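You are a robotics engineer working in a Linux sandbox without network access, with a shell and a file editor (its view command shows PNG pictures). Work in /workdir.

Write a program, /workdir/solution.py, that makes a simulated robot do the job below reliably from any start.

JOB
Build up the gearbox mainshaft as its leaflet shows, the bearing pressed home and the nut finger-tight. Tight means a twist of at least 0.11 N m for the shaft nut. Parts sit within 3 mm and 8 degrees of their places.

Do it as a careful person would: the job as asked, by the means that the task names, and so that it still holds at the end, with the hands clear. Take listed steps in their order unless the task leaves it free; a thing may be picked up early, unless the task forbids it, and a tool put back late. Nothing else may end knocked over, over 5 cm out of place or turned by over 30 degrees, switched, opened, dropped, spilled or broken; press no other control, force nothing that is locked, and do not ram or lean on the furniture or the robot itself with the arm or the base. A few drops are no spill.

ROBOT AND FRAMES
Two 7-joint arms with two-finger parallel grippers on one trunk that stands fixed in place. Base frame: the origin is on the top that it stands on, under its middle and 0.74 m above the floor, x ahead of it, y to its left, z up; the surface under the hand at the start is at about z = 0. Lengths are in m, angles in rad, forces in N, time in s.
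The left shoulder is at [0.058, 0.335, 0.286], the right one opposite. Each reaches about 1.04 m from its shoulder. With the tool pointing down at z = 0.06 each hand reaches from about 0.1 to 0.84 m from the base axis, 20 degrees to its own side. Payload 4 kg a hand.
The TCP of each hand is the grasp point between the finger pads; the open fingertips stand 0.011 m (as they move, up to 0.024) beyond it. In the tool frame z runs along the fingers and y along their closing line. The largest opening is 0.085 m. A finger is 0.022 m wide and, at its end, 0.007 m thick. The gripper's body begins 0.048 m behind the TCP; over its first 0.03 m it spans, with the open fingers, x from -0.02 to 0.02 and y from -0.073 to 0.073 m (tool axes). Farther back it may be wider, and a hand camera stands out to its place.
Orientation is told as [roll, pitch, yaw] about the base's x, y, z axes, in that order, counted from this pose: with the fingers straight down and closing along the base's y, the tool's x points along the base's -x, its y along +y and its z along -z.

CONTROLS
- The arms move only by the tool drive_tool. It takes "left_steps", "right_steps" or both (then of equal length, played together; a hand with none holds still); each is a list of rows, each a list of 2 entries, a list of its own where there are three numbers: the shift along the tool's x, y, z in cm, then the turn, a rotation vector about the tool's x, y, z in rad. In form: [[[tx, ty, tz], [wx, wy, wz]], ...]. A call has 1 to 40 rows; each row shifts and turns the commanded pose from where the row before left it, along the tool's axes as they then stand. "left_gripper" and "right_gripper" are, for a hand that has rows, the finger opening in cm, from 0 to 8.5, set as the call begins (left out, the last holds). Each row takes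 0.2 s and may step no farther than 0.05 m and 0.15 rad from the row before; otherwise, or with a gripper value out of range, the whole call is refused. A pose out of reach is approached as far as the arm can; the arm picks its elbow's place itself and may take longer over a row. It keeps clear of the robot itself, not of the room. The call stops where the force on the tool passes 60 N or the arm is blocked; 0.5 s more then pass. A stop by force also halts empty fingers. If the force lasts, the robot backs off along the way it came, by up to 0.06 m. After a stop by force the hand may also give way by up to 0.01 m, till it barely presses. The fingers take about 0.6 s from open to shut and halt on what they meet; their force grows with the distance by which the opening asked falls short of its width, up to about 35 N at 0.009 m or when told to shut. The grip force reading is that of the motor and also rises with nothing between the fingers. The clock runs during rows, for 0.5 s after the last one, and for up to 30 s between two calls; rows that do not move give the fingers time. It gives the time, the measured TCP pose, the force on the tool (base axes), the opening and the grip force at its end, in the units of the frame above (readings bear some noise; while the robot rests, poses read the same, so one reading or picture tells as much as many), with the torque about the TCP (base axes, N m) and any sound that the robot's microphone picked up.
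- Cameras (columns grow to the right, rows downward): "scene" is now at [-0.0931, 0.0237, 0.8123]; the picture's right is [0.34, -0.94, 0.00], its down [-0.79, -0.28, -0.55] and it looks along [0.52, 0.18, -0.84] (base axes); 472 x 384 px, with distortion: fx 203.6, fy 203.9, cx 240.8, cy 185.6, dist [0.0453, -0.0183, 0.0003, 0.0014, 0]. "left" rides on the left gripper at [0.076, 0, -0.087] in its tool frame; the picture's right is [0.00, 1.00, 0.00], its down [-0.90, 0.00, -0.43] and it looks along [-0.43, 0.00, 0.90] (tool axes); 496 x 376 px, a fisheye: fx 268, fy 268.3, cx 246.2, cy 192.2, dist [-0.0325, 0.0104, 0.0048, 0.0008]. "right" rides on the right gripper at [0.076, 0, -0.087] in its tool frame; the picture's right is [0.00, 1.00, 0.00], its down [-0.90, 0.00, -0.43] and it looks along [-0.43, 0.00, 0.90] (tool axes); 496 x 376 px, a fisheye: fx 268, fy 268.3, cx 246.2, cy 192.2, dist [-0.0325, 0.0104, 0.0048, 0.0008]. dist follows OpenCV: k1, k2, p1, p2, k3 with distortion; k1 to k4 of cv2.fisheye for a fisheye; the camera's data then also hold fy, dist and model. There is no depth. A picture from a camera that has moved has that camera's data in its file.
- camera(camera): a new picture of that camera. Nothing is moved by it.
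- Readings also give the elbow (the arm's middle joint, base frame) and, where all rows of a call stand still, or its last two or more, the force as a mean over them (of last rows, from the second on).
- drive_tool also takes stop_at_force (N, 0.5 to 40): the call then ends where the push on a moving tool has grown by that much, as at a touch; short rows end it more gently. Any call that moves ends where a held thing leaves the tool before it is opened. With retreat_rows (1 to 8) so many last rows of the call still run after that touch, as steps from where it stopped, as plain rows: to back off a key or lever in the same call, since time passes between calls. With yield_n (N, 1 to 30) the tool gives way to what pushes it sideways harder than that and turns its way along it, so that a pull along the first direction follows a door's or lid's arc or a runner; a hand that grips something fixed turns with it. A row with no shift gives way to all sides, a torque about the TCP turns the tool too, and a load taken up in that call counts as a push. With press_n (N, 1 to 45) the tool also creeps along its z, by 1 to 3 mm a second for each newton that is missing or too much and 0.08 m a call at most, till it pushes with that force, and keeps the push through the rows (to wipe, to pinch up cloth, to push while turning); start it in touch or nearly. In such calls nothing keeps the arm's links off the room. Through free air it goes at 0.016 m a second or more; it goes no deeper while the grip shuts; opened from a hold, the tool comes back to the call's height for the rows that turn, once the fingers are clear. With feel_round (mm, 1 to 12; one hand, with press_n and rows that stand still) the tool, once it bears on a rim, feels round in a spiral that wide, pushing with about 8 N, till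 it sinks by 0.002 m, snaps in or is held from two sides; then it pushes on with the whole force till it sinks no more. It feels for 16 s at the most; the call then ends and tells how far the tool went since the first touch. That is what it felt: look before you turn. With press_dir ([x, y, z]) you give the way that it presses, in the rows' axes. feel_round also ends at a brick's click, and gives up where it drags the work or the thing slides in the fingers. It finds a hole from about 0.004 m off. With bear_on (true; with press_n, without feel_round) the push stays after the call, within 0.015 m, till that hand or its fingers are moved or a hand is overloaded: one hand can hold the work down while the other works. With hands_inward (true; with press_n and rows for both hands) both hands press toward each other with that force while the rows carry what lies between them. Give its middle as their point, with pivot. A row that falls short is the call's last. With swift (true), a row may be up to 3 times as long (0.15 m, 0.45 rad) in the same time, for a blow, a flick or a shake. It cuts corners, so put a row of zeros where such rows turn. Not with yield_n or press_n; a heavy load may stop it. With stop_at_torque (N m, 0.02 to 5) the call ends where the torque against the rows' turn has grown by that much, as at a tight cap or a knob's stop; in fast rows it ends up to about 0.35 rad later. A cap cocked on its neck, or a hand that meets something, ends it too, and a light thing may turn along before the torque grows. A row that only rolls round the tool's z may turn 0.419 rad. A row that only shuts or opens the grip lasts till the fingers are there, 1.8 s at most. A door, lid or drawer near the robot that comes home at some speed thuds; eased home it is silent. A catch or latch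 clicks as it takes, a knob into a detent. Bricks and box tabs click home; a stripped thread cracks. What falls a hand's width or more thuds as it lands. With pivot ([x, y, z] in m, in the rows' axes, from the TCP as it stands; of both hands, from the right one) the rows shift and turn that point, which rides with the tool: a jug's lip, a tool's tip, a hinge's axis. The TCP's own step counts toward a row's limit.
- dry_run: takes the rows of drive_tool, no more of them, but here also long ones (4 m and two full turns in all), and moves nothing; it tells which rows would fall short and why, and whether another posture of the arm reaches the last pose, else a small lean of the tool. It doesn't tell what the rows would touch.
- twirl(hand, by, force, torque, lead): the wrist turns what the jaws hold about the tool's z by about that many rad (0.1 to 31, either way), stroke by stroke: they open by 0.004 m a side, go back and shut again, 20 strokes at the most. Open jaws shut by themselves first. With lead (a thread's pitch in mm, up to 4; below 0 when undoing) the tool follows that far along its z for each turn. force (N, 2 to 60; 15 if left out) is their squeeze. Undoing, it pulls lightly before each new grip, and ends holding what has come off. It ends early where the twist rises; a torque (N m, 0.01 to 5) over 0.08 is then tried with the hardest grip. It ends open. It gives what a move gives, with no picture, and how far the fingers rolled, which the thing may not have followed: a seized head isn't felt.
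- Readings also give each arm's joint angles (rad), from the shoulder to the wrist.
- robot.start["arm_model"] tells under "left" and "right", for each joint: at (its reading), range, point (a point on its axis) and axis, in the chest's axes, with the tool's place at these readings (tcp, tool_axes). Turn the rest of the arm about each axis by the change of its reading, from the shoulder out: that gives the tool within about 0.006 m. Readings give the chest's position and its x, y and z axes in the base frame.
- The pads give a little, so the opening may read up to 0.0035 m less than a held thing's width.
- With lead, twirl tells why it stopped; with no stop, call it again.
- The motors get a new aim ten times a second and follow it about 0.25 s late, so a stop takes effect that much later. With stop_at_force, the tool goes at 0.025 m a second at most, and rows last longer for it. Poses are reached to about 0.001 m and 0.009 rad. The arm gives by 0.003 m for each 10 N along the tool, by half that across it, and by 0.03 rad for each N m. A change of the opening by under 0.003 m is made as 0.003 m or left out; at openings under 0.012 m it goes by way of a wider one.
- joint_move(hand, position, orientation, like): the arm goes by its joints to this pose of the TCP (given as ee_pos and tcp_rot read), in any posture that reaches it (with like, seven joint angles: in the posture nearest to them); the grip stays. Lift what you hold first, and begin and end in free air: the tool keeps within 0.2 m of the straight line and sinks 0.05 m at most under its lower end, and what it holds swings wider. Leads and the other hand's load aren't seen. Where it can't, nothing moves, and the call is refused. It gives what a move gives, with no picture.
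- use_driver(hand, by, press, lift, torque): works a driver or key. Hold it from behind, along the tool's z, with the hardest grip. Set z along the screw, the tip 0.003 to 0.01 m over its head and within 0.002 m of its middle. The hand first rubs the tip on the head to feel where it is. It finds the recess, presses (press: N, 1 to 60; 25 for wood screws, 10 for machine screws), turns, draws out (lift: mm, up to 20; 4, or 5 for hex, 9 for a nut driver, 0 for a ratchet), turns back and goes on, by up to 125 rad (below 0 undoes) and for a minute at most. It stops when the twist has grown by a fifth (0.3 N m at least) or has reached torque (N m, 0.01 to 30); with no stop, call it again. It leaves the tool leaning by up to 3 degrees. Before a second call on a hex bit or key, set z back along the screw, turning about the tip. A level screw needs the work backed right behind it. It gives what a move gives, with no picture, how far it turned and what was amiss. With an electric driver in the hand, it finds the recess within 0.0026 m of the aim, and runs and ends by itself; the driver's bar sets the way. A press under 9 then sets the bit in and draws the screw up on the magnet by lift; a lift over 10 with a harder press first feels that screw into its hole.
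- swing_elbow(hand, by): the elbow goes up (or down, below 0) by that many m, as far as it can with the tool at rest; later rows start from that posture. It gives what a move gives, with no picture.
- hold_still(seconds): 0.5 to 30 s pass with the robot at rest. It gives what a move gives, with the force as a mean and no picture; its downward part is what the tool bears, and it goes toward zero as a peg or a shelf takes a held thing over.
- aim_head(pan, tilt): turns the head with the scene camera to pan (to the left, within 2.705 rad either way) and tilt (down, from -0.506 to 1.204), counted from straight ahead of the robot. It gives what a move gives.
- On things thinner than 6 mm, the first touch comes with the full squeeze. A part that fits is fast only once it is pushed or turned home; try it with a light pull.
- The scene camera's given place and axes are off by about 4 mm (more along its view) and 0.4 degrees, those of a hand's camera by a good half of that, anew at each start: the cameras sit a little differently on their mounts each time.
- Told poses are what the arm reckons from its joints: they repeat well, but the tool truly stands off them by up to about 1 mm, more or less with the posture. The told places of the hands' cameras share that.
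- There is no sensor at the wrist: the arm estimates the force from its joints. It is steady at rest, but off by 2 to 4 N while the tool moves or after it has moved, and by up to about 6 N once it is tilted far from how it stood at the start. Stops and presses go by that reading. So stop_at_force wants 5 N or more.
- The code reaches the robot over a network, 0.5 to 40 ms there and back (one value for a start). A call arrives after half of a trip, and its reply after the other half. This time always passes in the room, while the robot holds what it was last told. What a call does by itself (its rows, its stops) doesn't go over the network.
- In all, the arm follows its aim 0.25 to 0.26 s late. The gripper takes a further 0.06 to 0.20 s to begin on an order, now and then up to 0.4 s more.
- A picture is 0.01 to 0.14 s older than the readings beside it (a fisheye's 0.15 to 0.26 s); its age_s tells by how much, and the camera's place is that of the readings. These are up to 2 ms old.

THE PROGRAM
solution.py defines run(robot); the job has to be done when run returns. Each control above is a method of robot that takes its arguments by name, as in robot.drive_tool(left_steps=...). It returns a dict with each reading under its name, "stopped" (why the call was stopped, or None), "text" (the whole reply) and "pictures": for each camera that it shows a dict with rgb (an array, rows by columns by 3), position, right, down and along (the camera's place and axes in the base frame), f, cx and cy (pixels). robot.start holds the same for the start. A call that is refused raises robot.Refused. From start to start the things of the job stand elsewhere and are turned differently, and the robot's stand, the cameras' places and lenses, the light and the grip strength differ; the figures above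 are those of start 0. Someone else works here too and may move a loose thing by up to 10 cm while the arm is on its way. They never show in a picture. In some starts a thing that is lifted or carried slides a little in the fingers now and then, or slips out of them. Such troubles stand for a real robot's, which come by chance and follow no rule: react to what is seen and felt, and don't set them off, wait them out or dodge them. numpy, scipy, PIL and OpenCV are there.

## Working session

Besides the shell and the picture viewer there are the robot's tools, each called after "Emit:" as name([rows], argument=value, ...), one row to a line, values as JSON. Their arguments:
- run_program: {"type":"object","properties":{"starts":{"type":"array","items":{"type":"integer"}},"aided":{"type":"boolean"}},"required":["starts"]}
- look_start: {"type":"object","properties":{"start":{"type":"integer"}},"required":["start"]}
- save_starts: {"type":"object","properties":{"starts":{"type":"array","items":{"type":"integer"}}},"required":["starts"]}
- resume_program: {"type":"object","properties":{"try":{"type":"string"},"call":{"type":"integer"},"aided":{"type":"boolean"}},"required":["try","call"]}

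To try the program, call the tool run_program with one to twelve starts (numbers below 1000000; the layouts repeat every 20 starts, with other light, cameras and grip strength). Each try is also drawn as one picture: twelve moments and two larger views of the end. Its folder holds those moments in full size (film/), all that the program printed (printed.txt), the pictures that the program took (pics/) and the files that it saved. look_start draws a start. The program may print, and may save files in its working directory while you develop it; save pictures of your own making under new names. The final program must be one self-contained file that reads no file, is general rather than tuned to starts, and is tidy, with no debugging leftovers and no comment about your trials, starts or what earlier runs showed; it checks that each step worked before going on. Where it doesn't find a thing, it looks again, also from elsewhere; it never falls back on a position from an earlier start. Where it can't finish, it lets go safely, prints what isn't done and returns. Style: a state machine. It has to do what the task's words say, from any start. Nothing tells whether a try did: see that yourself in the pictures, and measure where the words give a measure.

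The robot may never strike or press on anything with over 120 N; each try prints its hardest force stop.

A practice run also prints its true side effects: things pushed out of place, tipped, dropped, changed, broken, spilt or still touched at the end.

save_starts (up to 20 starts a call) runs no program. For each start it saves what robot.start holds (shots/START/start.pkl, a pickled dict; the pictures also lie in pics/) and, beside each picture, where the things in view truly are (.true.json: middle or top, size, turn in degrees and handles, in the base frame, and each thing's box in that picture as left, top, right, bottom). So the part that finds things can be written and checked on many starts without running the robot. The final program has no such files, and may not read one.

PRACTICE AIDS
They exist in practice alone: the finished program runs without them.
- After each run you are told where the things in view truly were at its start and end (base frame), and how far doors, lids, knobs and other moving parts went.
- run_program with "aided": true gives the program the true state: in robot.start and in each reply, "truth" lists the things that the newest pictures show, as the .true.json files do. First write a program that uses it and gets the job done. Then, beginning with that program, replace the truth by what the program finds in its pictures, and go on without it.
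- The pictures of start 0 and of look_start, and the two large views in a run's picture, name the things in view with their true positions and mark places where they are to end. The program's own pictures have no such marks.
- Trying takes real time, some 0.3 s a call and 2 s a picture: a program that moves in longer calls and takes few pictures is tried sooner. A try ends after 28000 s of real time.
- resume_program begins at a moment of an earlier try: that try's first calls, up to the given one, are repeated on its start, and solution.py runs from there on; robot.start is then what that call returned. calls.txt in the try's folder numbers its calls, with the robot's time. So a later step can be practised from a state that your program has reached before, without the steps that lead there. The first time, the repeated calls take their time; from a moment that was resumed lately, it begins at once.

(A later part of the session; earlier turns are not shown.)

Emit:
run_program(starts=[180,183,186,187,189,191,194], aided=true)

```text
start 180: the program ran to its end; ended at 1022 s after 534 calls; force stops 0; side effects: sm cover was pushed out of place; sm brushes was pushed out of place; picture: runs/031_start180/film.png
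truly, at the start (base frame, m): thrust collar middle [0.46, 0.485, 0.022], turned -90.0 degrees; bronze bush middle [0.522, 0.426, 0.008], turned 58.0 degrees; large golden gear middle [0.368, 0.401, 0.019], turned -160.0 degrees; thrust collar middle [0.378, 0.475, 0.015], turned -94.0 degrees; double sliding gear middle [0.245, 0.312, 0.029], turned 92.0 degrees; thrust collar middle [0.445, 0.163, 0.015], turned -79.0 degrees; bronze bush middle [0.377, -0.068, 0.008], turned 41.0 degrees; black gear middle [0.381, 0.065, 0.019], turned -11.0 degrees; small splined gear middle [0.454, 0.229, 0.019], turned -95.0 degrees; thrust collar middle [0.459, 0.014, 0.022], turned -94.0 degrees; seal sleeve middle [0.217, 0.224, 0.017], turned 89.0 degrees; ball bearing middle [0.25, 0.151, 0.018], turned -57.0 degrees; shaft nut middle [0.274, 0.221, 0.018], turned 153.0 degrees; spark plug middle [0.487, 0.592, 0.048], turned -90.0 degrees; burnt armature middle [0.44, -0.104, 0.06], turned -90.0 degrees; carrier nut middle [0.41, 0.58, 0.006], turned -90.0 degrees
truly, at the end (base frame, m): 
THROWN shaft nut ([0.347, -0.012, 0.023], 90)
RECOVERED shaft nut 1
THROWN shaft nut ([0.291, 0.113, 0.023], 90)
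RECOVERED shaft nut 1
double sliding gear: something else lies there
THROWN double sliding gear ([0.303, -0.048, 0.023], 104)
double sliding gear: slipped out of the fingers
double sliding gear: the grip is not as wide as the part
double sliding gear: a finger met something
double sliding gear: something else lies there
double sliding gear: something else lies there
double sliding gear: something else lies there
double sliding gear: something else lies there
double sliding gear: something else lies there
double sliding gear: something else lies there
RECOVERED double sliding gear 10
double sliding gear: sits askew in the fingers
THROWN double sliding gear ([0.322, 0.432, 0.029], 0)
RECOVERED double sliding gear 0
seal sleeve: something else lies there
THROWN seal sleeve ([0.245, -0.035, 0.005], 180)
RECOVERED seal sleeve 0
test over

start 183: the program ran to its end; ended at 528 s after 402 calls; force stops 0; side effects: none; picture: runs/031_start183/film.png
truly, at the start (base frame, m): thrust collar middle [0.358, 0.244, 0.015], turned -104.0 degrees; bronze bush middle [0.29, -0.085, 0.02], turned 155.0 degrees; large golden gear middle [0.194, 0.139, 0.019], turned -152.0 degrees; thrust collar middle [0.41, 0.223, 0.022], turned -90.0 degrees; double sliding gear middle [0.278, 0.34, 0.02], turned 5.0 degrees; thrust collar middle [0.358, -0.163, 0.015], turned -93.0 degrees; bronze bush middle [0.373, -0.054, 0.02], turned -53.0 degrees; black gear middle [0.143, -0.046, 0.014], turned -88.0 degrees; small splined gear middle [0.293, 0.185, 0.019], turned 47.0 degrees; thrust collar middle [0.41, -0.185, 0.022], turned -90.0 degrees; seal sleeve middle [0.297, -0.163, 0.017], turned -133.0 degrees; ball bearing middle [0.217, 0.261, 0.018], turned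 -148.0 degrees; shaft nut middle [0.313, -0.294, 0.006], turned 170.0 degrees; burnt armature middle [0.39, -0.304, 0.06], turned -90.0 degrees; mainshaft leaflet middle [0.571, -0.002, 0.133], turned -90.0 degrees; spark plug middle [0.437, 0.392, 0.048], turned -90.0 degrees
truly, at the end (base frame, m): thrust collar middle [0.358, 0.244, 0.015], turned -104.0 degrees; bronze bush middle [0.279, -0.085, 0.02], turned 150.0 degrees; large golden gear middle [0.194, 0.139, 0.019], turned -152.0 degrees; thrust collar middle [0.41, 0.223, 0.022], turned -90.0 degrees; double sliding gear middle [0.278, 0.34, 0.02], turned 5.0 degrees; thrust collar middle [0.358, -0.163, 0.015], turned -93.0 degrees; bronze bush middle [0.373, -0.054, 0.02], turned -53.0 degrees; black gear middle [0.143, -0.046, 0.014], turned -88.0 degrees; small splined gear middle [0.293, 0.185, 0.019], turned 47.0 degrees; thrust collar middle [0.41, -0.185, 0.022], turned -90.0 degrees; seal sleeve middle [0.297, -0.163, 0.017], turned -133.0 degrees; ball bearing middle [0.217, 0.261, 0.018], turned -148.0 degrees; shaft nut middle [0.3, -0.056, 0.023], turned -163.0 degrees; starter case middle [0.305, -0.535, 0.071], turned -90.0 degrees; new armature middle [0.39, -0.376, 0.06], turned -90.0 degrees; cam carrier middle [0.305, 0.49, 0.009], turned -90.0 degrees
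shaft nut: something else lies there
THROWN shaft nut ([0.3, -0.056, 0.023], 90)
shaft nut: a finger met something
shaft nut: a finger met something
shaft nut: a finger met something
shaft nut: a finger met something
shaft nut: a finger met something
shaft nut: a finger met something
shaft nut: a finger met something
shaft nut: a finger met something
shaft nut: a finger met something
shaft nut: a finger met something
shaft nut: a finger met something
shaft nut: a finger met something
shaft nut: a finger met something
shaft nut: a finger met something
shaft nut: a finger met something
shaft nut: a finger met something
shaft nut: a finger met something
shaft nut: a finger met something
shaft nut: a finger met something
shaft nut: a finger met something
shaft nut: a finger met something
shaft nut: a finger met something
shaft nut: a finger met something
shaft nut: a finger met something
shaft nut: a finger met something
Not done: shaft nut

start 186: the program ran to its end; ended at 801 s after 424 calls; force stops 0; side effects: none; picture: runs/031_start186/film.png
truly, at the start (base frame, m): thrust collar middle [0.35, 0.409, 0.015], turned -83.0 degrees; bronze bush middle [0.332, 0.508, 0.008], turned 6.0 degrees; large golden gear middle [0.328, 0.338, 0.019], turned 159.0 degrees; thrust collar middle [0.41, 0.373, 0.022], turned -90.0 degrees; double sliding gear middle [0.387, 0.085, 0.029], turned -91.0 degrees; thrust collar middle [0.356, 0.004, 0.015], turned -54.0 degrees; bronze bush middle [0.469, 0.06, 0.008], turned -156.0 degrees; black gear middle [0.149, 0.153, 0.015], turned 153.0 degrees; small splined gear middle [0.151, 0.022, 0.014], turned 30.0 degrees; thrust collar middle [0.41, -0.035, 0.022], turned -90.0 degrees; seal sleeve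 middle [0.475, 0.347, 0.005], turned -50.0 degrees; ball bearing middle [0.189, 0.289, 0.018], turned -149.0 degrees; shaft nut middle [0.252, 0.022, 0.018], turned -83.0 degrees; spark plug middle [0.437, 0.542, 0.048], turned -90.0 degrees; burnt armature middle [0.39, -0.154, 0.06], turned -90.0 degrees; gearbox mainshaft middle [0.315, 0.2, 0.104], turned -90.0 degrees
truly, at the end (base frame, m): 
THROWN shaft nut ([0.382, 0.333, 0.023], 90)
RECOVERED shaft nut 1
shaft nut: out of this hand's reach
THROWN shaft nut ([0.201, 0.413, 0.023], 90)
RECOVERED shaft nut 1
THROWN double sliding gear None
RECOVERED double sliding gear 1
THROWN double sliding gear None
RECOVERED double sliding gear 1
THROWN small splined gear None
RECOVERED small splined gear 0
test over

start 187: the program ran to its end; ended at 889 s after 472 calls; force stops 0; side effects: none; picture: runs/031_start187/film.png
truly, at the start (base frame, m): thrust collar middle [0.342, 0.234, 0.015], turned -116.0 degrees; bronze bush middle [0.147, 0.108, 0.013], turned -91.0 degrees; large golden gear middle [0.14, 0.174, 0.014], turned -129.0 degrees; thrust collar middle [0.308, 0.175, 0.015], turned -69.0 degrees; double sliding gear middle [0.33, -0.082, 0.029], turned -180.0 degrees; thrust collar middle [0.412, -0.068, 0.015], turned -92.0 degrees; bronze bush middle [0.482, -0.218, 0.008], turned 54.0 degrees; black gear middle [0.341, -0.17, 0.019], turned -96.0 degrees; small splined gear middle [0.222, -0.18, 0.019], turned 43.0 degrees; thrust collar middle [0.41, -0.185, 0.022], turned -90.0 degrees; seal sleeve middle [0.228, -0.114, 0.017], turned 118.0 degrees; ball bearing middle [0.21, -0.038, 0.018], turned -7.0 degrees; shaft nut middle [0.328, -0.281, 0.006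], turned 80.0 degrees; burnt armature middle [0.39, -0.304, 0.06], turned -90.0 degrees; gearbox mainshaft middle [0.315, 0.05, 0.104], turned -90.0 degrees; new armature middle [0.39, -0.376, 0.06], turned -90.0 degrees
truly, at the end (base frame, m): thrust collar middle [0.342, 0.234, 0.015], turned -116.0 degrees; bronze bush middle [0.147, 0.108, 0.013], turned -91.0 degrees; large golden gear middle [0.14, 0.174, 0.014], turned -129.0 degrees; thrust collar middle [0.308, 0.175, 0.015], turned -69.0 degrees; double sliding gear middle [0.324, -0.075, 0.029], turned 0.0 degrees; thrust collar middle [0.412, -0.068, 0.015], turned -92.0 degrees; bronze bush middle [0.482, -0.218, 0.008], turned 54.0 degrees; black gear middle [0.341, -0.17, 0.019], turned -96.0 degrees; small splined gear middle [0.222, -0.18, 0.019], turned 43.0 degrees; thrust collar middle [0.41, -0.185, 0.022], turned -90.0 degrees; seal sleeve middle [0.245, -0.104, 0.017], turned -158.0 degrees; ball bearing middle [0.21, -0.038, 0.018], turned -7.0 degrees; shaft nut middle [0.228, 0.182, 0.018], turned 30.0 degrees; starter case middle [0.305, -0.535, 0.071], turned -90.0 degrees; new armature middle [0.39, -0.376, 0.06], turned -90.0 degrees; cam carrier middle [0.305, 0.49, 0.009], turned -90.0 degrees
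THROWN shaft nut ([0.334, 0.277, 0.023], 90)
RECOVERED shaft nut 1
THROWN shaft nut ([0.436, -0.03, 0.023], 90)
shaft nut: something else lies there
shaft nut: something else lies there
RECOVERED shaft nut 3
THROWN double sliding gear ([0.213, 0.278, 0.036], 105)
RECOVERED double sliding gear 1
THROWN double sliding gear ([0.206, 0.232, 0.036], 105)
RECOVERED double sliding gear 1
THROWN seal sleeve ([0.146, -0.037, 0.005], 180)
RECOVERED seal sleeve 0
test over

start 189: the program ran to its end; ended at 1093 s after 597 calls; force stops 0; side effects: none; picture: runs/031_start189/film.png
truly, at the start (base frame, m): thrust collar middle [0.36, 0.485, 0.022], turned -90.0 degrees; bronze bush middle [0.116, 0.142, 0.02], turned 73.0 degrees; large golden gear middle [0.444, 0.519, 0.007], turned -109.0 degrees; thrust collar middle [0.294, 0.344, 0.015], turned -66.0 degrees; double sliding gear middle [0.149, 0.235, 0.029], turned -157.0 degrees; thrust collar middle [0.296, 0.017, 0.015], turned -88.0 degrees; bronze bush middle [0.096, 0.082, 0.008], turned 110.0 degrees; black gear middle [0.283, 0.13, 0.019], turned 133.0 degrees; small splined gear middle [0.19, 0.105, 0.019], turned 165.0 degrees; thrust collar middle [0.362, 0.103, 0.019], turned -92.0 degrees; seal sleeve middle [0.358, 0.294, 0.017], turned -44.0 degrees; ball bearing middle [0.193, 0.443, 0.018], turned 140.0 degrees; shaft nut middle [0.267, 0.438, 0.018], turned -35.0 degrees; spark plug middle [0.387, 0.592, 0.048], turned -90.0 degrees; dowel pin middle [0.387, 0.63, 0.021], turned -90.0 degrees; dowel pin middle [0.387, 0.668, 0.021], turned -90.0 degrees
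truly, at the end (base frame, m): thrust collar middle [0.36, 0.485, 0.022], turned -90.0 degrees; bronze bush middle [0.116, 0.142, 0.02], turned 73.0 degrees; large golden gear middle [0.444, 0.519, 0.007], turned -109.0 degrees; thrust collar middle [0.294, 0.344, 0.015], turned -66.0 degrees; double sliding gear middle [0.235, 0.04, 0.029], turned 102.0 degrees; thrust collar middle [0.296, 0.017, 0.015], turned -88.0 degrees; bronze bush middle [0.096, 0.082, 0.008], turned 110.0 degrees; black gear middle [0.283, 0.13, 0.019], turned 133.0 degrees; small splined gear middle [0.18, 0.104, 0.019], turned 15.0 degrees; thrust collar middle [0.362, 0.103, 0.019], turned -92.0 degrees; seal sleeve middle [0.358, 0.294, 0.017], turned -44.0 degrees; ball bearing middle [0.193, 0.443, 0.018], turned 140.0 degrees; shaft nut middle [0.291, 0.461, 0.018], turned -120.0 degrees; starter motor leaflet middle [0.559, -0.335, 0.133], turned -90.0 degrees; new armature middle [0.34, -0.176, 0.06], turned -90.0 degrees; starter case middle [0.255, -0.335, 0.071], turned -90.0 degrees
THROWN shaft nut ([0.166, 0.533, 0.011], 90)
RECOVERED shaft nut 1
THROWN shaft nut ([0.31, 0.512, 0.023], 90)
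shaft nut: sits askew in the fingers
RECOVERED shaft nut 2
double sliding gear: something else lies there
THROWN double sliding gear ([0.07, 0.013, 0.024], 105)
double sliding gear: slipped out of the fingers
double sliding gear: slipped out of the fingers
RECOVERED double sliding gear 3
THROWN double sliding gear ([0.201, -0.002, 0.035], 104)
RECOVERED double sliding gear 1
small splined gear: a finger met something
small splined gear: a finger met something
small splined gear: a finger met something
small splined gear: a finger met something
THROWN small splined gear ([0.376, 0.039, 0.031], 90)
RECOVERED small splined gear 1
test over

start 191: the program ran to its end; ended at 1296 s after 758 calls; force stops 0; side effects: none; picture: runs/031_start191/film.png
truly, at the start (base frame, m): thrust collar middle [0.317, 0.472, 0.015], turned -99.0 degrees; bronze bush middle [0.145, 0.19, 0.008], turned 67.0 degrees; large golden gear middle [0.305, 0.559, 0.013], turned -84.0 degrees; thrust collar middle [0.41, 0.423, 0.022], turned -90.0 degrees; double sliding gear middle [0.268, 0.095, 0.029], turned -12.0 degrees; thrust collar middle [0.361, 0.029, 0.015], turned -84.0 degrees; bronze bush middle [0.28, 0.031, 0.02], turned 52.0 degrees; black gear middle [0.411, 0.15, 0.019], turned -103.0 degrees; small splined gear middle [0.211, 0.224, 0.019], turned 71.0 degrees; thrust collar middle [0.41, 0.016, 0.022], turned -88.0 degrees; seal sleeve middle [0.283, 0.366, 0.017], turned 114.0 degrees; ball bearing middle [0.36, 0.365, 0.018], turned 94.0 degrees; shaft nut middle [0.086, 0.247, 0.006], turned -144.0 degrees; spark plug middle [0.437, 0.592, 0.048], turned -90.0 degrees; dowel pin middle [0.437, 0.63, 0.021], turned -90.0 degrees; dowel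 pin middle [0.437, 0.668, 0.021], turned -90.0 degrees
truly, at the end (base frame, m): thrust collar middle [0.317, 0.472, 0.015], turned -99.0 degrees; bronze bush middle [0.145, 0.19, 0.008], turned 67.0 degrees; large golden gear middle [0.305, 0.559, 0.013], turned -84.0 degrees; thrust collar middle [0.41, 0.423, 0.022], turned -90.0 degrees; double sliding gear middle [0.309, 0.099, 0.029], turned 45.0 degrees; thrust collar middle [0.361, 0.029, 0.015], turned -84.0 degrees; bronze bush middle [0.28, 0.031, 0.02], turned 52.0 degrees; black gear middle [0.411, 0.15, 0.019], turned -103.0 degrees; small splined gear middle [0.211, 0.224, 0.019], turned 71.0 degrees; thrust collar middle [0.41, 0.016, 0.022], turned -88.0 degrees; seal sleeve middle [0.228, 0.131, 0.017], turned -131.0 degrees; ball bearing middle [0.36, 0.365, 0.018], turned 94.0 degrees; shaft nut middle [0.211, 0.067, 0.018], turned 120.0 degrees; starter motor leaflet middle [0.609, -0.335, 0.133], turned -90.0 degrees; starter case middle [0.305, -0.335, 0.071], turned -90.0 degrees; new armature middle [0.39, -0.176, 0.06], turned -90.0 degrees
shaft nut: out of this hand's reach
shaft nut: out of reach
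THROWN shaft nut ([0.173, 0.117, 0.023], 90)
RECOVERED shaft nut 1
shaft nut: a finger met something
shaft nut: a finger met something
shaft nut: a finger met something
shaft nut: a finger met something
shaft nut: a finger met something
shaft nut: a finger met something
shaft nut: a finger met something
shaft nut: a finger met something
shaft nut: a finger met something
shaft nut: a finger met something
shaft nut: a finger met something
shaft nut: a finger met something
shaft nut: a finger met something
shaft nut: a finger met something
shaft nut: a finger met something
shaft nut: a finger met something
shaft nut: a finger met something
shaft nut: a finger met something
shaft nut: a finger met something
shaft nut: a finger met something
shaft nut: a finger met something
shaft nut: a finger met something
shaft nut: a finger met something
shaft nut: a finger met something
THROWN shaft nut ([0.211, 0.512, 0.023], 90)
RECOVERED shaft nut 1
THROWN double sliding gear ([0.357, 0.109, 0.036], 105)
RECOVERED double sliding gear 1
THROWN double sliding gear ([0.218, -0.065, 0.017], 0)
RECOVERED double sliding gear 0
THROWN seal sleeve ([0.423, 0.226, 0.023], 90)
RECOVERED seal sleeve 1
test over

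start 194: the program ran to its end; ended at 970 s after 555 calls; force stops 0; side effects: none; picture: runs/031_start194/film.png
truly, at the start (base frame, m): thrust collar middle [0.36, 0.485, 0.022], turned -87.0 degrees; bronze bush middle [0.224, 0.415, 0.02], turned 180.0 degrees; large golden gear middle [0.291, 0.435, 0.019], turned -8.0 degrees; thrust collar middle [0.333, 0.352, 0.015], turned -56.0 degrees; double sliding gear middle [0.272, 0.088, 0.029], turned 67.0 degrees; thrust collar middle [0.353, 0.143, 0.015], turned -103.0 degrees; bronze bush middle [0.376, 0.222, 0.02], turned 129.0 degrees; black gear middle [0.121, 0.242, 0.019], turned 70.0 degrees; small splined gear middle [0.082, 0.045, 0.007], turned -4.0 degrees; thrust collar middle [0.36, 0.015, 0.022], turned -90.0 degrees; seal sleeve middle [0.42, 0.309, 0.005], turned 122.0 degrees; ball bearing middle [0.204, 0.347, 0.018], turned 92.0 degrees; shaft nut middle [0.148, 0.08, 0.018], turned -107.0 degrees; burnt armature middle [0.34, -0.104, 0.06], turned -90.0 degrees; mainshaft leaflet middle [0.564, 0.214, 0.133], turned -88.0 degrees; gearbox mainshaft middle [0.265, 0.25, 0.104], turned -90.0 degrees
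truly, at the end (base frame, m): thrust collar middle [0.36, 0.485, 0.022], turned -87.0 degrees; bronze bush middle [0.224, 0.415, 0.02], turned 180.0 degrees; large golden gear middle [0.291, 0.435, 0.019], turned -8.0 degrees; thrust collar middle [0.333, 0.352, 0.015], turned -56.0 degrees; double sliding gear middle [0.277, 0.095, 0.029], turned 60.0 degrees; thrust collar middle [0.353, 0.143, 0.015], turned -103.0 degrees; bronze bush middle [0.213, 0.035, 0.02], turned 178.0 degrees; black gear middle [0.121, 0.242, 0.019], turned 70.0 degrees; small splined gear middle [0.082, 0.045, 0.007], turned -4.0 degrees; thrust collar middle [0.36, 0.015, 0.022], turned -90.0 degrees; seal sleeve middle [0.42, 0.309, 0.005], turned 122.0 degrees; ball bearing middle [0.204, 0.347, 0.018], turned 92.0 degrees; shaft nut middle [0.164, 0.096, 0.018], turned 60.0 degrees; starter motor leaflet middle [0.559, -0.335, 0.133], turned -90.0 degrees; new armature middle [0.34, -0.176, 0.06], turned -90.0 degrees; starter case middle [0.255, -0.335, 0.071], turned -90.0 degrees
shaft nut: a finger met something
shaft nut: a finger met something
shaft nut: out of this hand's reach
shaft nut: a finger met something
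shaft nut: a finger met something
shaft nut: out of this hand's reach
shaft nut: a finger met something
THROWN shaft nut ([0.271, 0.151, 0.023], 90)
RECOVERED shaft nut 1
shaft nut: a finger met something
THROWN shaft nut ([0.326, 0.052, 0.023], 90)
RECOVERED shaft nut 1
THROWN double sliding gear ([0.181, 0.172, 0.036], 105)
RECOVERED double sliding gear 1
THROWN double sliding gear ([0.175, 0.174, 0.036], 105)
RECOVERED double sliding gear 1
THROWN bronze bush ([0.413, 0.195, 0.008], 0)
RECOVERED bronze bush 1
test over
```

```bash
cd /workdir/dev; ls; wc -l p*.py; cat build.sh; ls /workdir/runs | tail -20
```

```text
a1.py
a2.py
a3.py
a4.py
acc.pkl
b1.py
b2.py
b3.py
b4.py
b5.py
base.py
build.sh
c1.py
c2.py
c3.py
c4.py
c5.py
c6.py
c7.py
c8.py
cal.pkl
close.pkl
dbg.py
ds.py
dsx.py
e1.py
e2.py
e3.py
ed.py
fd.pkl
fing.pkl
geo.py
good_029.py
hover.pkl
looks.pkl
looks0.pkl
looks2.pkl
mkclose.py
mont.py
obs.pkl
p0_head.py
p1_view.py
p2_kinds.py
p3_arm.py
p4_find.py
p5_plan.py
p6_job.py
pr.sh
prof.py
q1.py
q2.py
q3.py
q4.py
q5.py
rank.pkl
surv.pkl
t_data.py
t_dry.py
t_feel.py
t_look.py
t_mech.py
t_nut.py
t_nut2.py
t_odd.py
t_survey.py
t_throw.py
t_under.py
v1.py
w1.py
w2.py
w3.py
w4.py
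w5.py
x1.py
x2.py
x3.py
x4.py
x5.py
x6.py
x7.py
x8.py
x9.py
y1.py
y2.py
z1.py
z10.py
z11.py
z12.py
z2.py
z3.py
z4.py
z5.py
z6.py
z7.py
z8.py
z9.py
zv.py
   64 p0_head.py
  111 p1_view.py
  157 p2_kinds.py
  129 p3_arm.py
  274 p4_find.py
  121 p5_plan.py
  546 p6_job.py
    8 prof.py
 1410 total
#!/bin/bash
cd /workdir/dev
if [ "$1" = final ]; then
  cat p0_head.py p1_view.py p2_kinds.py p4_find.py p3_arm.py p5_plan.py p6_job.py | grep -v '#DBG' | sed 's/^#FIN//' > ../solution.py
else
  cat p0_head.py dbg.py p1_view.py p2_kinds.py p4_find.py p3_arm.py p5_plan.py p6_job.py $1 > ../solution.py
fi
python3 -m py_compile ../solution.py && wc -l ../solution.py; python3 -m pyflakes ../solution.py 2>/dev/null
029_start201
029_start202
029_start203
029_start204
029_start205
029_start206
030_start180
030_start183
030_start186
030_start187
030_start189
030_start191
030_start194
031_start180
031_start183
031_start186
031_start187
031_start189
031_start191
031_start194
```

```bash
cd /workdir/dev; cat p0_head.py p1_view.py p2_kinds.py
```

```text
"""Builds up the gearbox mainshaft as its leaflet shows."""
from collections import namedtuple
from contextlib import suppress
from copy import copy
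from functools import cached_property
from itertools import product

import cv2
import numpy as np
from scipy.spatial.transform import Rotation

UP = np.array([0.0, 0.0, 1.0])
TOOL_AT_REST = np.diag([-1.0, 1.0, -1.0])
HAND_CAMERA = np.array([0.076, 0.0, -0.087])
HAND_CAMERA_AXES = np.array([[0.0, 1.0, 0.0], [-0.9026, 0.0, -0.4305], [-0.4305, 0.0, 0.9026]]).T
WRIST_TO_TCP = 0.309
MAT_TOP, PLATE_TOP, SHAFT_TOP, TALLEST = 0.012, 0.03, 0.196, 0.27
CARRY_HEIGHT, LOWEST_OVER_SHAFT = 0.25, 0.153
WIDE_OPEN, PRESS_OPENING = 0.085, 0.019
NUT_PITCH, NUT_TURN, NUT_TWIST = 1.5, 37.0, 0.25
LYING, STEEPEST_LEANS = 0.35, (-0.85, 1.0)
BARRED, EDGE_UNIT = 500, 4096


def unit(v):
    return v / np.linalg.norm(v)


def wrap(angle, period=2 * np.pi):
    return (angle + period / 2) % period - period / 2


def rotation(vector):
    return Rotation.from_rotvec(vector).as_matrix()


def rotation_vector(matrix):
    return Rotation.from_matrix(matrix).as_rotvec()


def swing(start, end):
    """The shortest rotation vector that takes one direction to another."""
    axis = np.cross(start, end)
    size = np.linalg.norm(axis)
    return axis * np.arctan2(size, start @ end) / max(size, 1e-12)


def tool_axes(heading, tilt=0.0):
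    """Fingers down, camera toward heading; tilt swings the fingers to the camera's side."""
    return rotation(UP * heading) @ np.diag([1.0, -1.0, -1.0]) @ rotation([0.0, tilt, 0.0])


def split_axes(axes):
    """The heading of a tool's camera, and the swing of its fingers from straight down."""
    lean = swing(-UP, axes[:, 2])
    x = rotation(-lean) @ axes[:, 0]
    return np.arctan2(x[1], x[0]), lean


def fingertip(opening):
    """How far the fingertips stand beyond the TCP."""
    return np.sqrt(0.0567 ** 2 - (opening / 2 - 0.0055) ** 2) - 0.0323


def sample(image, pixels):
    """Reads an image at any array of (column, row); outside it reads 0."""
    flat = pixels.reshape(-1, 2).astype(np.float32)
    padded = np.concatenate([flat, np.zeros((-len(flat) % 1024, 2), np.float32)]).reshape(-1, 1024, 2)
    values = cv2.remap(image, padded, None, cv2.INTER_LINEAR).reshape((-1,) + image.shape[2:])
    return values[:len(flat)].reshape(pixels.shape[:-1] + image.shape[2:])


def blur(image, sigma):
    return cv2.GaussianBlur(image, (0, 0), sigma)


def disc(radius):
    span = np.arange(-int(radius), int(radius) + 1)
    return (np.hypot(span, span[:, None]) <= radius + 0.3).astype(np.uint8)


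def largest_patch(mask):
    count, labels = cv2.connectedComponents(np.uint8(mask))
    return labels == 1 + np.argmax(np.bincount(labels.ravel(), minlength=count + 1)[1:])


def tint(rgb):
    """Redness and blueness against green, and brightness, all as logarithms."""
    red, green, blue = np.moveaxis(np.log(rgb + 4), -1, 0)
    return np.stack([red - green, blue - green, (red + green + blue) / 3], -1)


def camera_axes(picture):
    left, _, right = np.linalg.svd(np.array([picture["right"], picture["down"], picture["along"]], float).T)
    return left @ right


class View:
    """A picture with its camera's geometry; tool is the pose of the hand that carries the camera."""

    def __init__(self, picture, origin, axes, tool=None):
        self.rgb = np.asarray(picture["rgb"], np.float32)
        self.origin, self.axes, self.tool = np.asarray(origin, float), axes, tool
        self.focus = np.float32([picture["f"], picture["fy"]])
        self.middle = np.float32([picture["cx"], picture["cy"]])
        self.lens, self.fisheye = [float(k) for k in picture["dist"]], picture["model"] == "fisheye"

    def project(self, points):
        local = (points - self.origin).astype(np.float32) @ self.axes.astype(np.float32)
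        off = np.sqrt(local[..., 0] ** 2 + local[..., 1] ** 2) + 1e-9
        k = self.lens
        if self.fisheye:
            angle = np.arctan2(off, local[..., 2])
            square = angle ** 2
            radius = angle * (1 + square * (k[0] + square * (k[1] + square * (k[2] + square * k[3]))))
        else:
            slope = np.minimum(off / np.maximum(local[..., 2], 1e-6), 1.7)
            radius = slope * (1 + slope ** 2 * (k[0] + slope ** 2 * k[1]))
        return local[..., :2] * (radius / off)[..., None] * self.focus + self.middle

    def from_hand(self):
        """The same view, told in the axes of the tool."""
        view, (position, axes) = copy(self), self.tool
        view.origin, view.axes = (self.origin - position) @ axes, axes.T @ self.axes
        return view

    def shows(self, points):
        """Whether points lie well inside the picture and not behind the open gripper."""
        inside = np.abs(self.project(points) - self.middle) < (225, 168)
        position, axes = self.tool
        eye, ray = (self.origin - position) @ axes, (points - self.origin) @ axes
        crossing = eye + ray * ((0.011 - eye[0]) / np.minimum(ray[..., :1], -1e-6))
        hidden = (crossing[..., 2] < 0.02) & (np.abs(crossing[..., 1]) > 0.027) | (crossing[..., 2] < -0.022)
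        return inside.all(-1) & ~hidden

    @cached_property
    def edges(self):
        """Strength and doubled direction of the colour edges at twice the picture's size: sharp and blurred."""
        image = blur(cv2.resize(np.sqrt(self.rgb + 8), None, fx=2, fy=2, interpolation=cv2.INTER_CUBIC), 1.0)
        across, down = cv2.Sobel(image, cv2.CV_32F, 1, 0), cv2.Sobel(image, cv2.CV_32F, 0, 1)
        xx, yy, xy = (np.einsum("ijk,ijk->ij", a, b) for a, b in ((across, across), (down, down), (across, down)))
        energy = xx + yy
        scale = 0.3 * energy + blur(energy, 4) + 6 * np.median(energy[::4, ::4]) + 1e-3
        sharp = np.dstack([xx - yy, 2 * xy]) * (EDGE_UNIT / scale[..., None])
        return np.int16(sharp), np.int16(blur(sharp, 1.6))

    def follows(self, lines, coarse=False):
        """How well each piece of these polylines runs along an edge: near 1 on one, below 0 across one."""
        pixels = 2 * self.project(lines) + 0.5
        step = np.diff(pixels, axis=-2)
        edge = sample(self.edges[coarse], pixels[..., :-1, :] + step / 2) / np.float32(EDGE_UNIT)
        x, y = step[..., 0], step[..., 1]
        return np.tanh((edge[..., 0] * (y * y - x * x) - 2 * edge[..., 1] * x * y) / (x * x + y * y + 1e-6))

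    @cached_property
    def ground(self):
        """Three layers: where the picture shows bare mat or bench, where bare mat, and how bright the ground is."""
        colour = tint(blur(self.rgb, 0.8))
        red, blue, light = np.moveaxis(colour, -1, 0)
        lit, masks = light > np.percentile(light, 75) - 1.1, []
        for guess, spread in (((red < -0.2) & (blue < 0.05), (0.13, 0.12)),
                              ((red > 0.05) & (red < 0.45) & (blue < -0.2) & (blue > -0.8), (0.12, 0.19))):
            usual = np.median(colour[guess & lit], 0) if (guess & lit).sum() > 2000 else np.full(3, 9.0)
            mask = fitting = lit & (np.hypot((red - usual[0]) / spread[0], (blue - usual[1]) / spread[1]) < 1)
            for _ in range(2):
                share = fitting.astype(np.float32)
                level = blur(light * share, 9) / (blur(share, 9) + 1e-3)
                fitting = mask & (light - level > -0.24) & (light - level < 0.2)
            fitting = cv2.morphologyEx(fitting.astype(np.uint8), cv2.MORPH_OPEN, disc(2))
            _, labels, sizes, _ = cv2.connectedComponentsWithStats(fitting, connectivity=4)
            masks.append(fitting * (sizes[labels, cv2.CC_STAT_AREA] > 1500))
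        bare = np.float32(masks[0] | masks[1])
        return np.dstack([bare, masks[0], blur(light * bare, 20) / (blur(bare, 20) + 1e-3)]).astype(np.float32)


def pairwise(items):
    return zip(items, items[1:])


def ring(radius, z=0.0, count=24):
    """A closed polyline round the z axis; the radius is a number or a function of the angle."""
    angle = np.linspace(0, 2 * np.pi, count + 1)
    radius = radius(angle) if callable(radius) else radius
    return np.stack([radius * np.cos(angle), radius * np.sin(angle), z + 0 * angle], -1)


def circle(radius, depth=0.0, weight=1.0):
    """A rim, in mm: its exact line, a line that holds at any turn, and the weights of the two."""
    return ring(radius, -depth, 48), ring(radius, -depth, 20), weight, weight


def toothed(root, tip, teeth, depth=0.0, weight=1.0, narrow=0.0):
    def radius(angle):
        return middle + (tip - middle) * np.clip(30 / teeth * (np.cos(teeth * angle) - narrow), -1, 1)

    middle = (root + tip) / 2
    exact = ring(radius, -depth, max(6 * teeth, 96))
    return exact, ring(middle, -depth, 36), weight, weight * (-0.7 if tip - root > 2 else 1)


def hexagon(flats):
    exact = ring(lambda a: flats / 2 / np.cos(a % (np.pi / 3) - np.pi / 6), 0, 48)
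    return exact, ring(0.52 * flats, 0, 20), 1.0, 1.0


def edge(start, end):
    line = np.linspace(start, end, 12)[1:-1]
    return line, line, 1.0, 1.0


class Outline:
    """Rims strung into one polyline, with a weight for each piece of it."""

    def __init__(self, rims):
        self.lines, self.weights = [], []
        self.main_rims = [rim[0] / 1000 for rim in rims if rim[2] >= 1]
        for coarse in (0, 1):
            lines = [rim[coarse] for rim in rims]
            weights = np.concatenate([np.r_[np.full(len(line) - 1, rim[2 + coarse] / (len(line) - 1)), 0]
                                      for line, rim in zip(lines, rims)])[:-1]
            self.lines.append(np.vstack(lines) / 1000)
            self.weights.append(weights / np.abs(weights).sum())

    def match(self, views, tops, axes, coarse=False):
        """The mean match over the views, for each of many poses."""
        axes, matches = np.broadcast_to(axes, (len(tops), 3, 3)), []
        for batch in (slice(first, first + 200) for first in range(0, len(tops), 200)):
            lines = tops[batch, None] + self.lines[coarse] @ np.swapaxes(axes[batch], 1, 2)
            matches.append(np.mean([view.follows(lines, coarse) @ self.weights[coarse] for view in views], 0))
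        return np.concatenate(matches)

    def unevenness(self, views, top, axes):
        """How far the match of the weakest main rim falls below that of them all."""
        matches = [np.mean([view.follows(top + rim @ axes.T) for view in views]) for rim in self.main_rims]
        return np.mean(matches) - min(matches)


class Kind:
    """A kind of part. Sizes are given in mm; its poses are those of the middle of its top face.

    face is a radius at which that face shows its colour, least the merit that a close look has to reach,
    period the turn (degrees) after which it looks the same, perch how high it may lie on its like,
    bite how far the fingers take it from the top, drums its cylinders (radius, depth from, depth to).
    """

    def __init__(self, name, radius, height, face, colour, least, rims, period=0, perch=0, bite=13, drums=None):
        self.name, self.radius, self.height, self.face = name, radius / 1000, height / 1000, face / 1000
        self.outline, self.period, self.colour = Outline(rims), np.radians(period), colour
        self.least, self.perch, self.bite = least, perch / 1000, min(bite, height - 1) / 1000
        self.drums = np.array(drums or [(radius, 0, height)]) / 1000
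        self.grip, self.opening = 2 * self.drums[0, 0], 2 * self.radius + 0.013
        widening, length = (self.drums[-1] - self.drums[0])[:2]
        self.lying_tilt = np.pi / 2 + np.arctan2(widening, length)
        self.hull, self.body = (np.vstack([ring(radius - inset, -depth, 12)[1:] for radius, *depths in drums for depth in depths])
                                for inset, drums in ((0.002, [*self.drums, (self.face, self.height)]), (0.003, self.drums)))

    def see_through(self, views, tops, axes):
        """The share of bare ground that shows where the part would be; yellow metal may pass for the bench's wood."""
        points = tops[:, None] + self.body @ np.swapaxes(axes, -1, -2)
        layer = int(self.colour in (GOLD, BRONZE))
        return np.mean([sample(view.ground, view.project(points))[..., layer] for view in views], (0, 2))

    def match_lying(self, views, tops, axes, coarse):
        """The match of a part on its side: the ends and flanks of its drums have to show, and its teeth as stripes."""
        axis, half_ring, scores = axes[:, None, :, 2], ring(1.0, count=20)[:11], []
        for view, (radius, *depths) in product(views, self.drums):
            side = np.cross(axis, tops[:, None] - view.origin)
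            side /= np.linalg.norm(side, axis=-1, keepdims=True)
            near_half = half_ring[:, :1] * side + half_ring[:, 1:2] * np.cross(axis, side)
            arcs = tops[:, None] + radius * near_half - np.linspace(*depths, 6)[:, None, None, None] * axis
            ends = view.follows(arcs[[0, -1]], coarse).mean(2)
            stripes = view.follows(np.moveaxis(arcs, 0, 2), coarse).mean(2).T
            rims = np.vstack([ends, stripes[[0, -1]]])
            scores.append(0.6 * rims.mean(0, keepdims=True) + 0.7 * stripes[1:-1].mean(0) if self in SPLINED else rims)
        scores = np.reshape(scores, (len(views), -1, len(tops))).mean(0)
        return (scores.mean(0) + scores.min(0)) / 2


STEEL, BRASS, GOLD, BRONZE, RED = (0.01, -0.05), (0.05, -0.16), (0.13, -0.32), (0.12, -0.45), (0.72, -0.08)
SPLINES, DOGS = toothed(8.8, 10.3, 6), toothed(14.5, 17.4, 6, 0, 0.8, narrow=0.28)
COLLAR = Kind("thrust collar", 16, 6, 13.5, STEEL, 0.34, [circle(10.8), circle(16)], perch=7)
BUSH = Kind("bronze bush", 13, 15, 11.7, BRONZE, 0.2, [circle(10.6), circle(12.8), circle(13, 15, 0.4)])
GOLDEN = Kind("large golden gear", 29, 14, 20, GOLD, 0.25,
              [circle(13.3, 0, 0.3), circle(15), circle(18.3, 0, 0.3), circle(22.2, 0, 0.5), toothed(25.6, 29.5, 27)], 360 / 27)
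BLACK = Kind("black gear", 26, 14, 16, STEEL, 0.25,
             [circle(13.3, 1, 0.3), circle(15), circle(17.8, 0, 0.4), circle(19.2, 0, 0.4), toothed(22.4, 26.2, 24)], 15)
DOUBLE = Kind("double sliding gear", 25, 34, 12.4, STEEL, 0.0,
              [SPLINES, DOGS, toothed(17.6, 20.8, 18, 4, 0.6), toothed(21.5, 25.2, 22, 20)], 180,
              drums=[(20.7, 4, 14), (24.7, 20, 30)])
UPTURNED = Kind("double sliding gear", 25, 34, 12.4, STEEL, 0.0, [SPLINES, DOGS, toothed(21.5, 25.2, 22, 4, 1.6)], 180,
                drums=[(24.7, 4, 14), (20.7, 20, 30)])
SMALL = Kind("small splined gear", 19, 14, 13, STEEL, 0.4, [SPLINES, toothed(15.3, 19.3, 16)], 180)
BEARING = Kind("ball bearing", 21, 11, 14.3, RED, 0.3, [circle(7.7), circle(10.9), circle(17.6), circle(21.1)])
SLEEVE = Kind("seal sleeve", 11.5, 10, 9.6, STEEL, 0.25, [circle(6, 0, -0.3), circle(8.1), circle(11.4), circle(11.5, 10, 0.4)])
NUT = Kind("shaft nut", 12, 11, 8.8, BRASS, 0.33, [circle(6.3), circle(7.3, 0, 0.3), hexagon(21.6)], 60, bite=7)
KINDS = (COLLAR, BUSH, GOLDEN, BLACK, DOUBLE, SMALL, BEARING, SLEEVE, NUT)
SPLINED = (DOUBLE, SMALL)
TIP = Outline([circle(6), circle(7.5, 14, 0.5), circle(6, 14, 0.25)])
PLATE = Outline([edge(*ends) for ends in pairwise(ring(52 * 2 ** 0.5, -170, 8)[[1, 3, 5, 7, 1]])])
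PAD = np.array([[8.95, 50.5, 0.6], [8.95, 50.6, 9.6], [8.95, 42.5, 9.6], [-10.15, 42.5, 9.6], [-10.15, 42.25, -18.4]])
OPEN_PADS = Outline([edge(*ends) for side in (-1, 1) for ends in pairwise(PAD * [1, side, 1])])


def climb(merit, start, spread, rounds=8, count=90):
    """The values near start with the most merit; merit takes many rows of values at once."""
    random, free = np.random.default_rng(0), np.array(spread) > 0
    best = np.array(start, float)
    mean, shape = best[free], np.diag(np.array(spread)[free])
    for _ in range(rounds):
        rows = np.tile(best, (count, 1))
        rows[1:, free] = mean + random.normal(size=(count - 1, len(mean))) @ shape
        merits = merit(rows)
        elite = rows[np.argsort(-merits)[:count // 6]]
        best, mean = elite[0], elite[:, free].mean(0)
        shape = np.linalg.cholesky(0.25 * shape.T @ shape + np.cov(elite[:, free].T)).T
    return best, merits.max()


def lattice(reach, step, size=2):
    span = np.arange(-int(reach / step), int(reach / step) + 1) * step
    points = np.stack(np.meshgrid(*[span] * size), -1).reshape(-1, size)
    return points[np.linalg.norm(points, axis=1) <= reach]


def find_eye(pictures):
    """Where a hand's camera truly sits, from the open pads in its pictures."""
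    view = View(dict(pictures[0], rgb=np.mean([picture["rgb"] for picture in pictures], 0)), HAND_CAMERA, HAND_CAMERA_AXES)
    shifts = lattice(0.011, 0.0008, 3)
    start = shifts[OPEN_PADS.match([view], shifts, np.eye(3), True).argmax()]
    return HAND_CAMERA - climb(lambda rows: OPEN_PADS.match([view], rows, np.eye(3)), start, [0.0006] * 3)[0]
```

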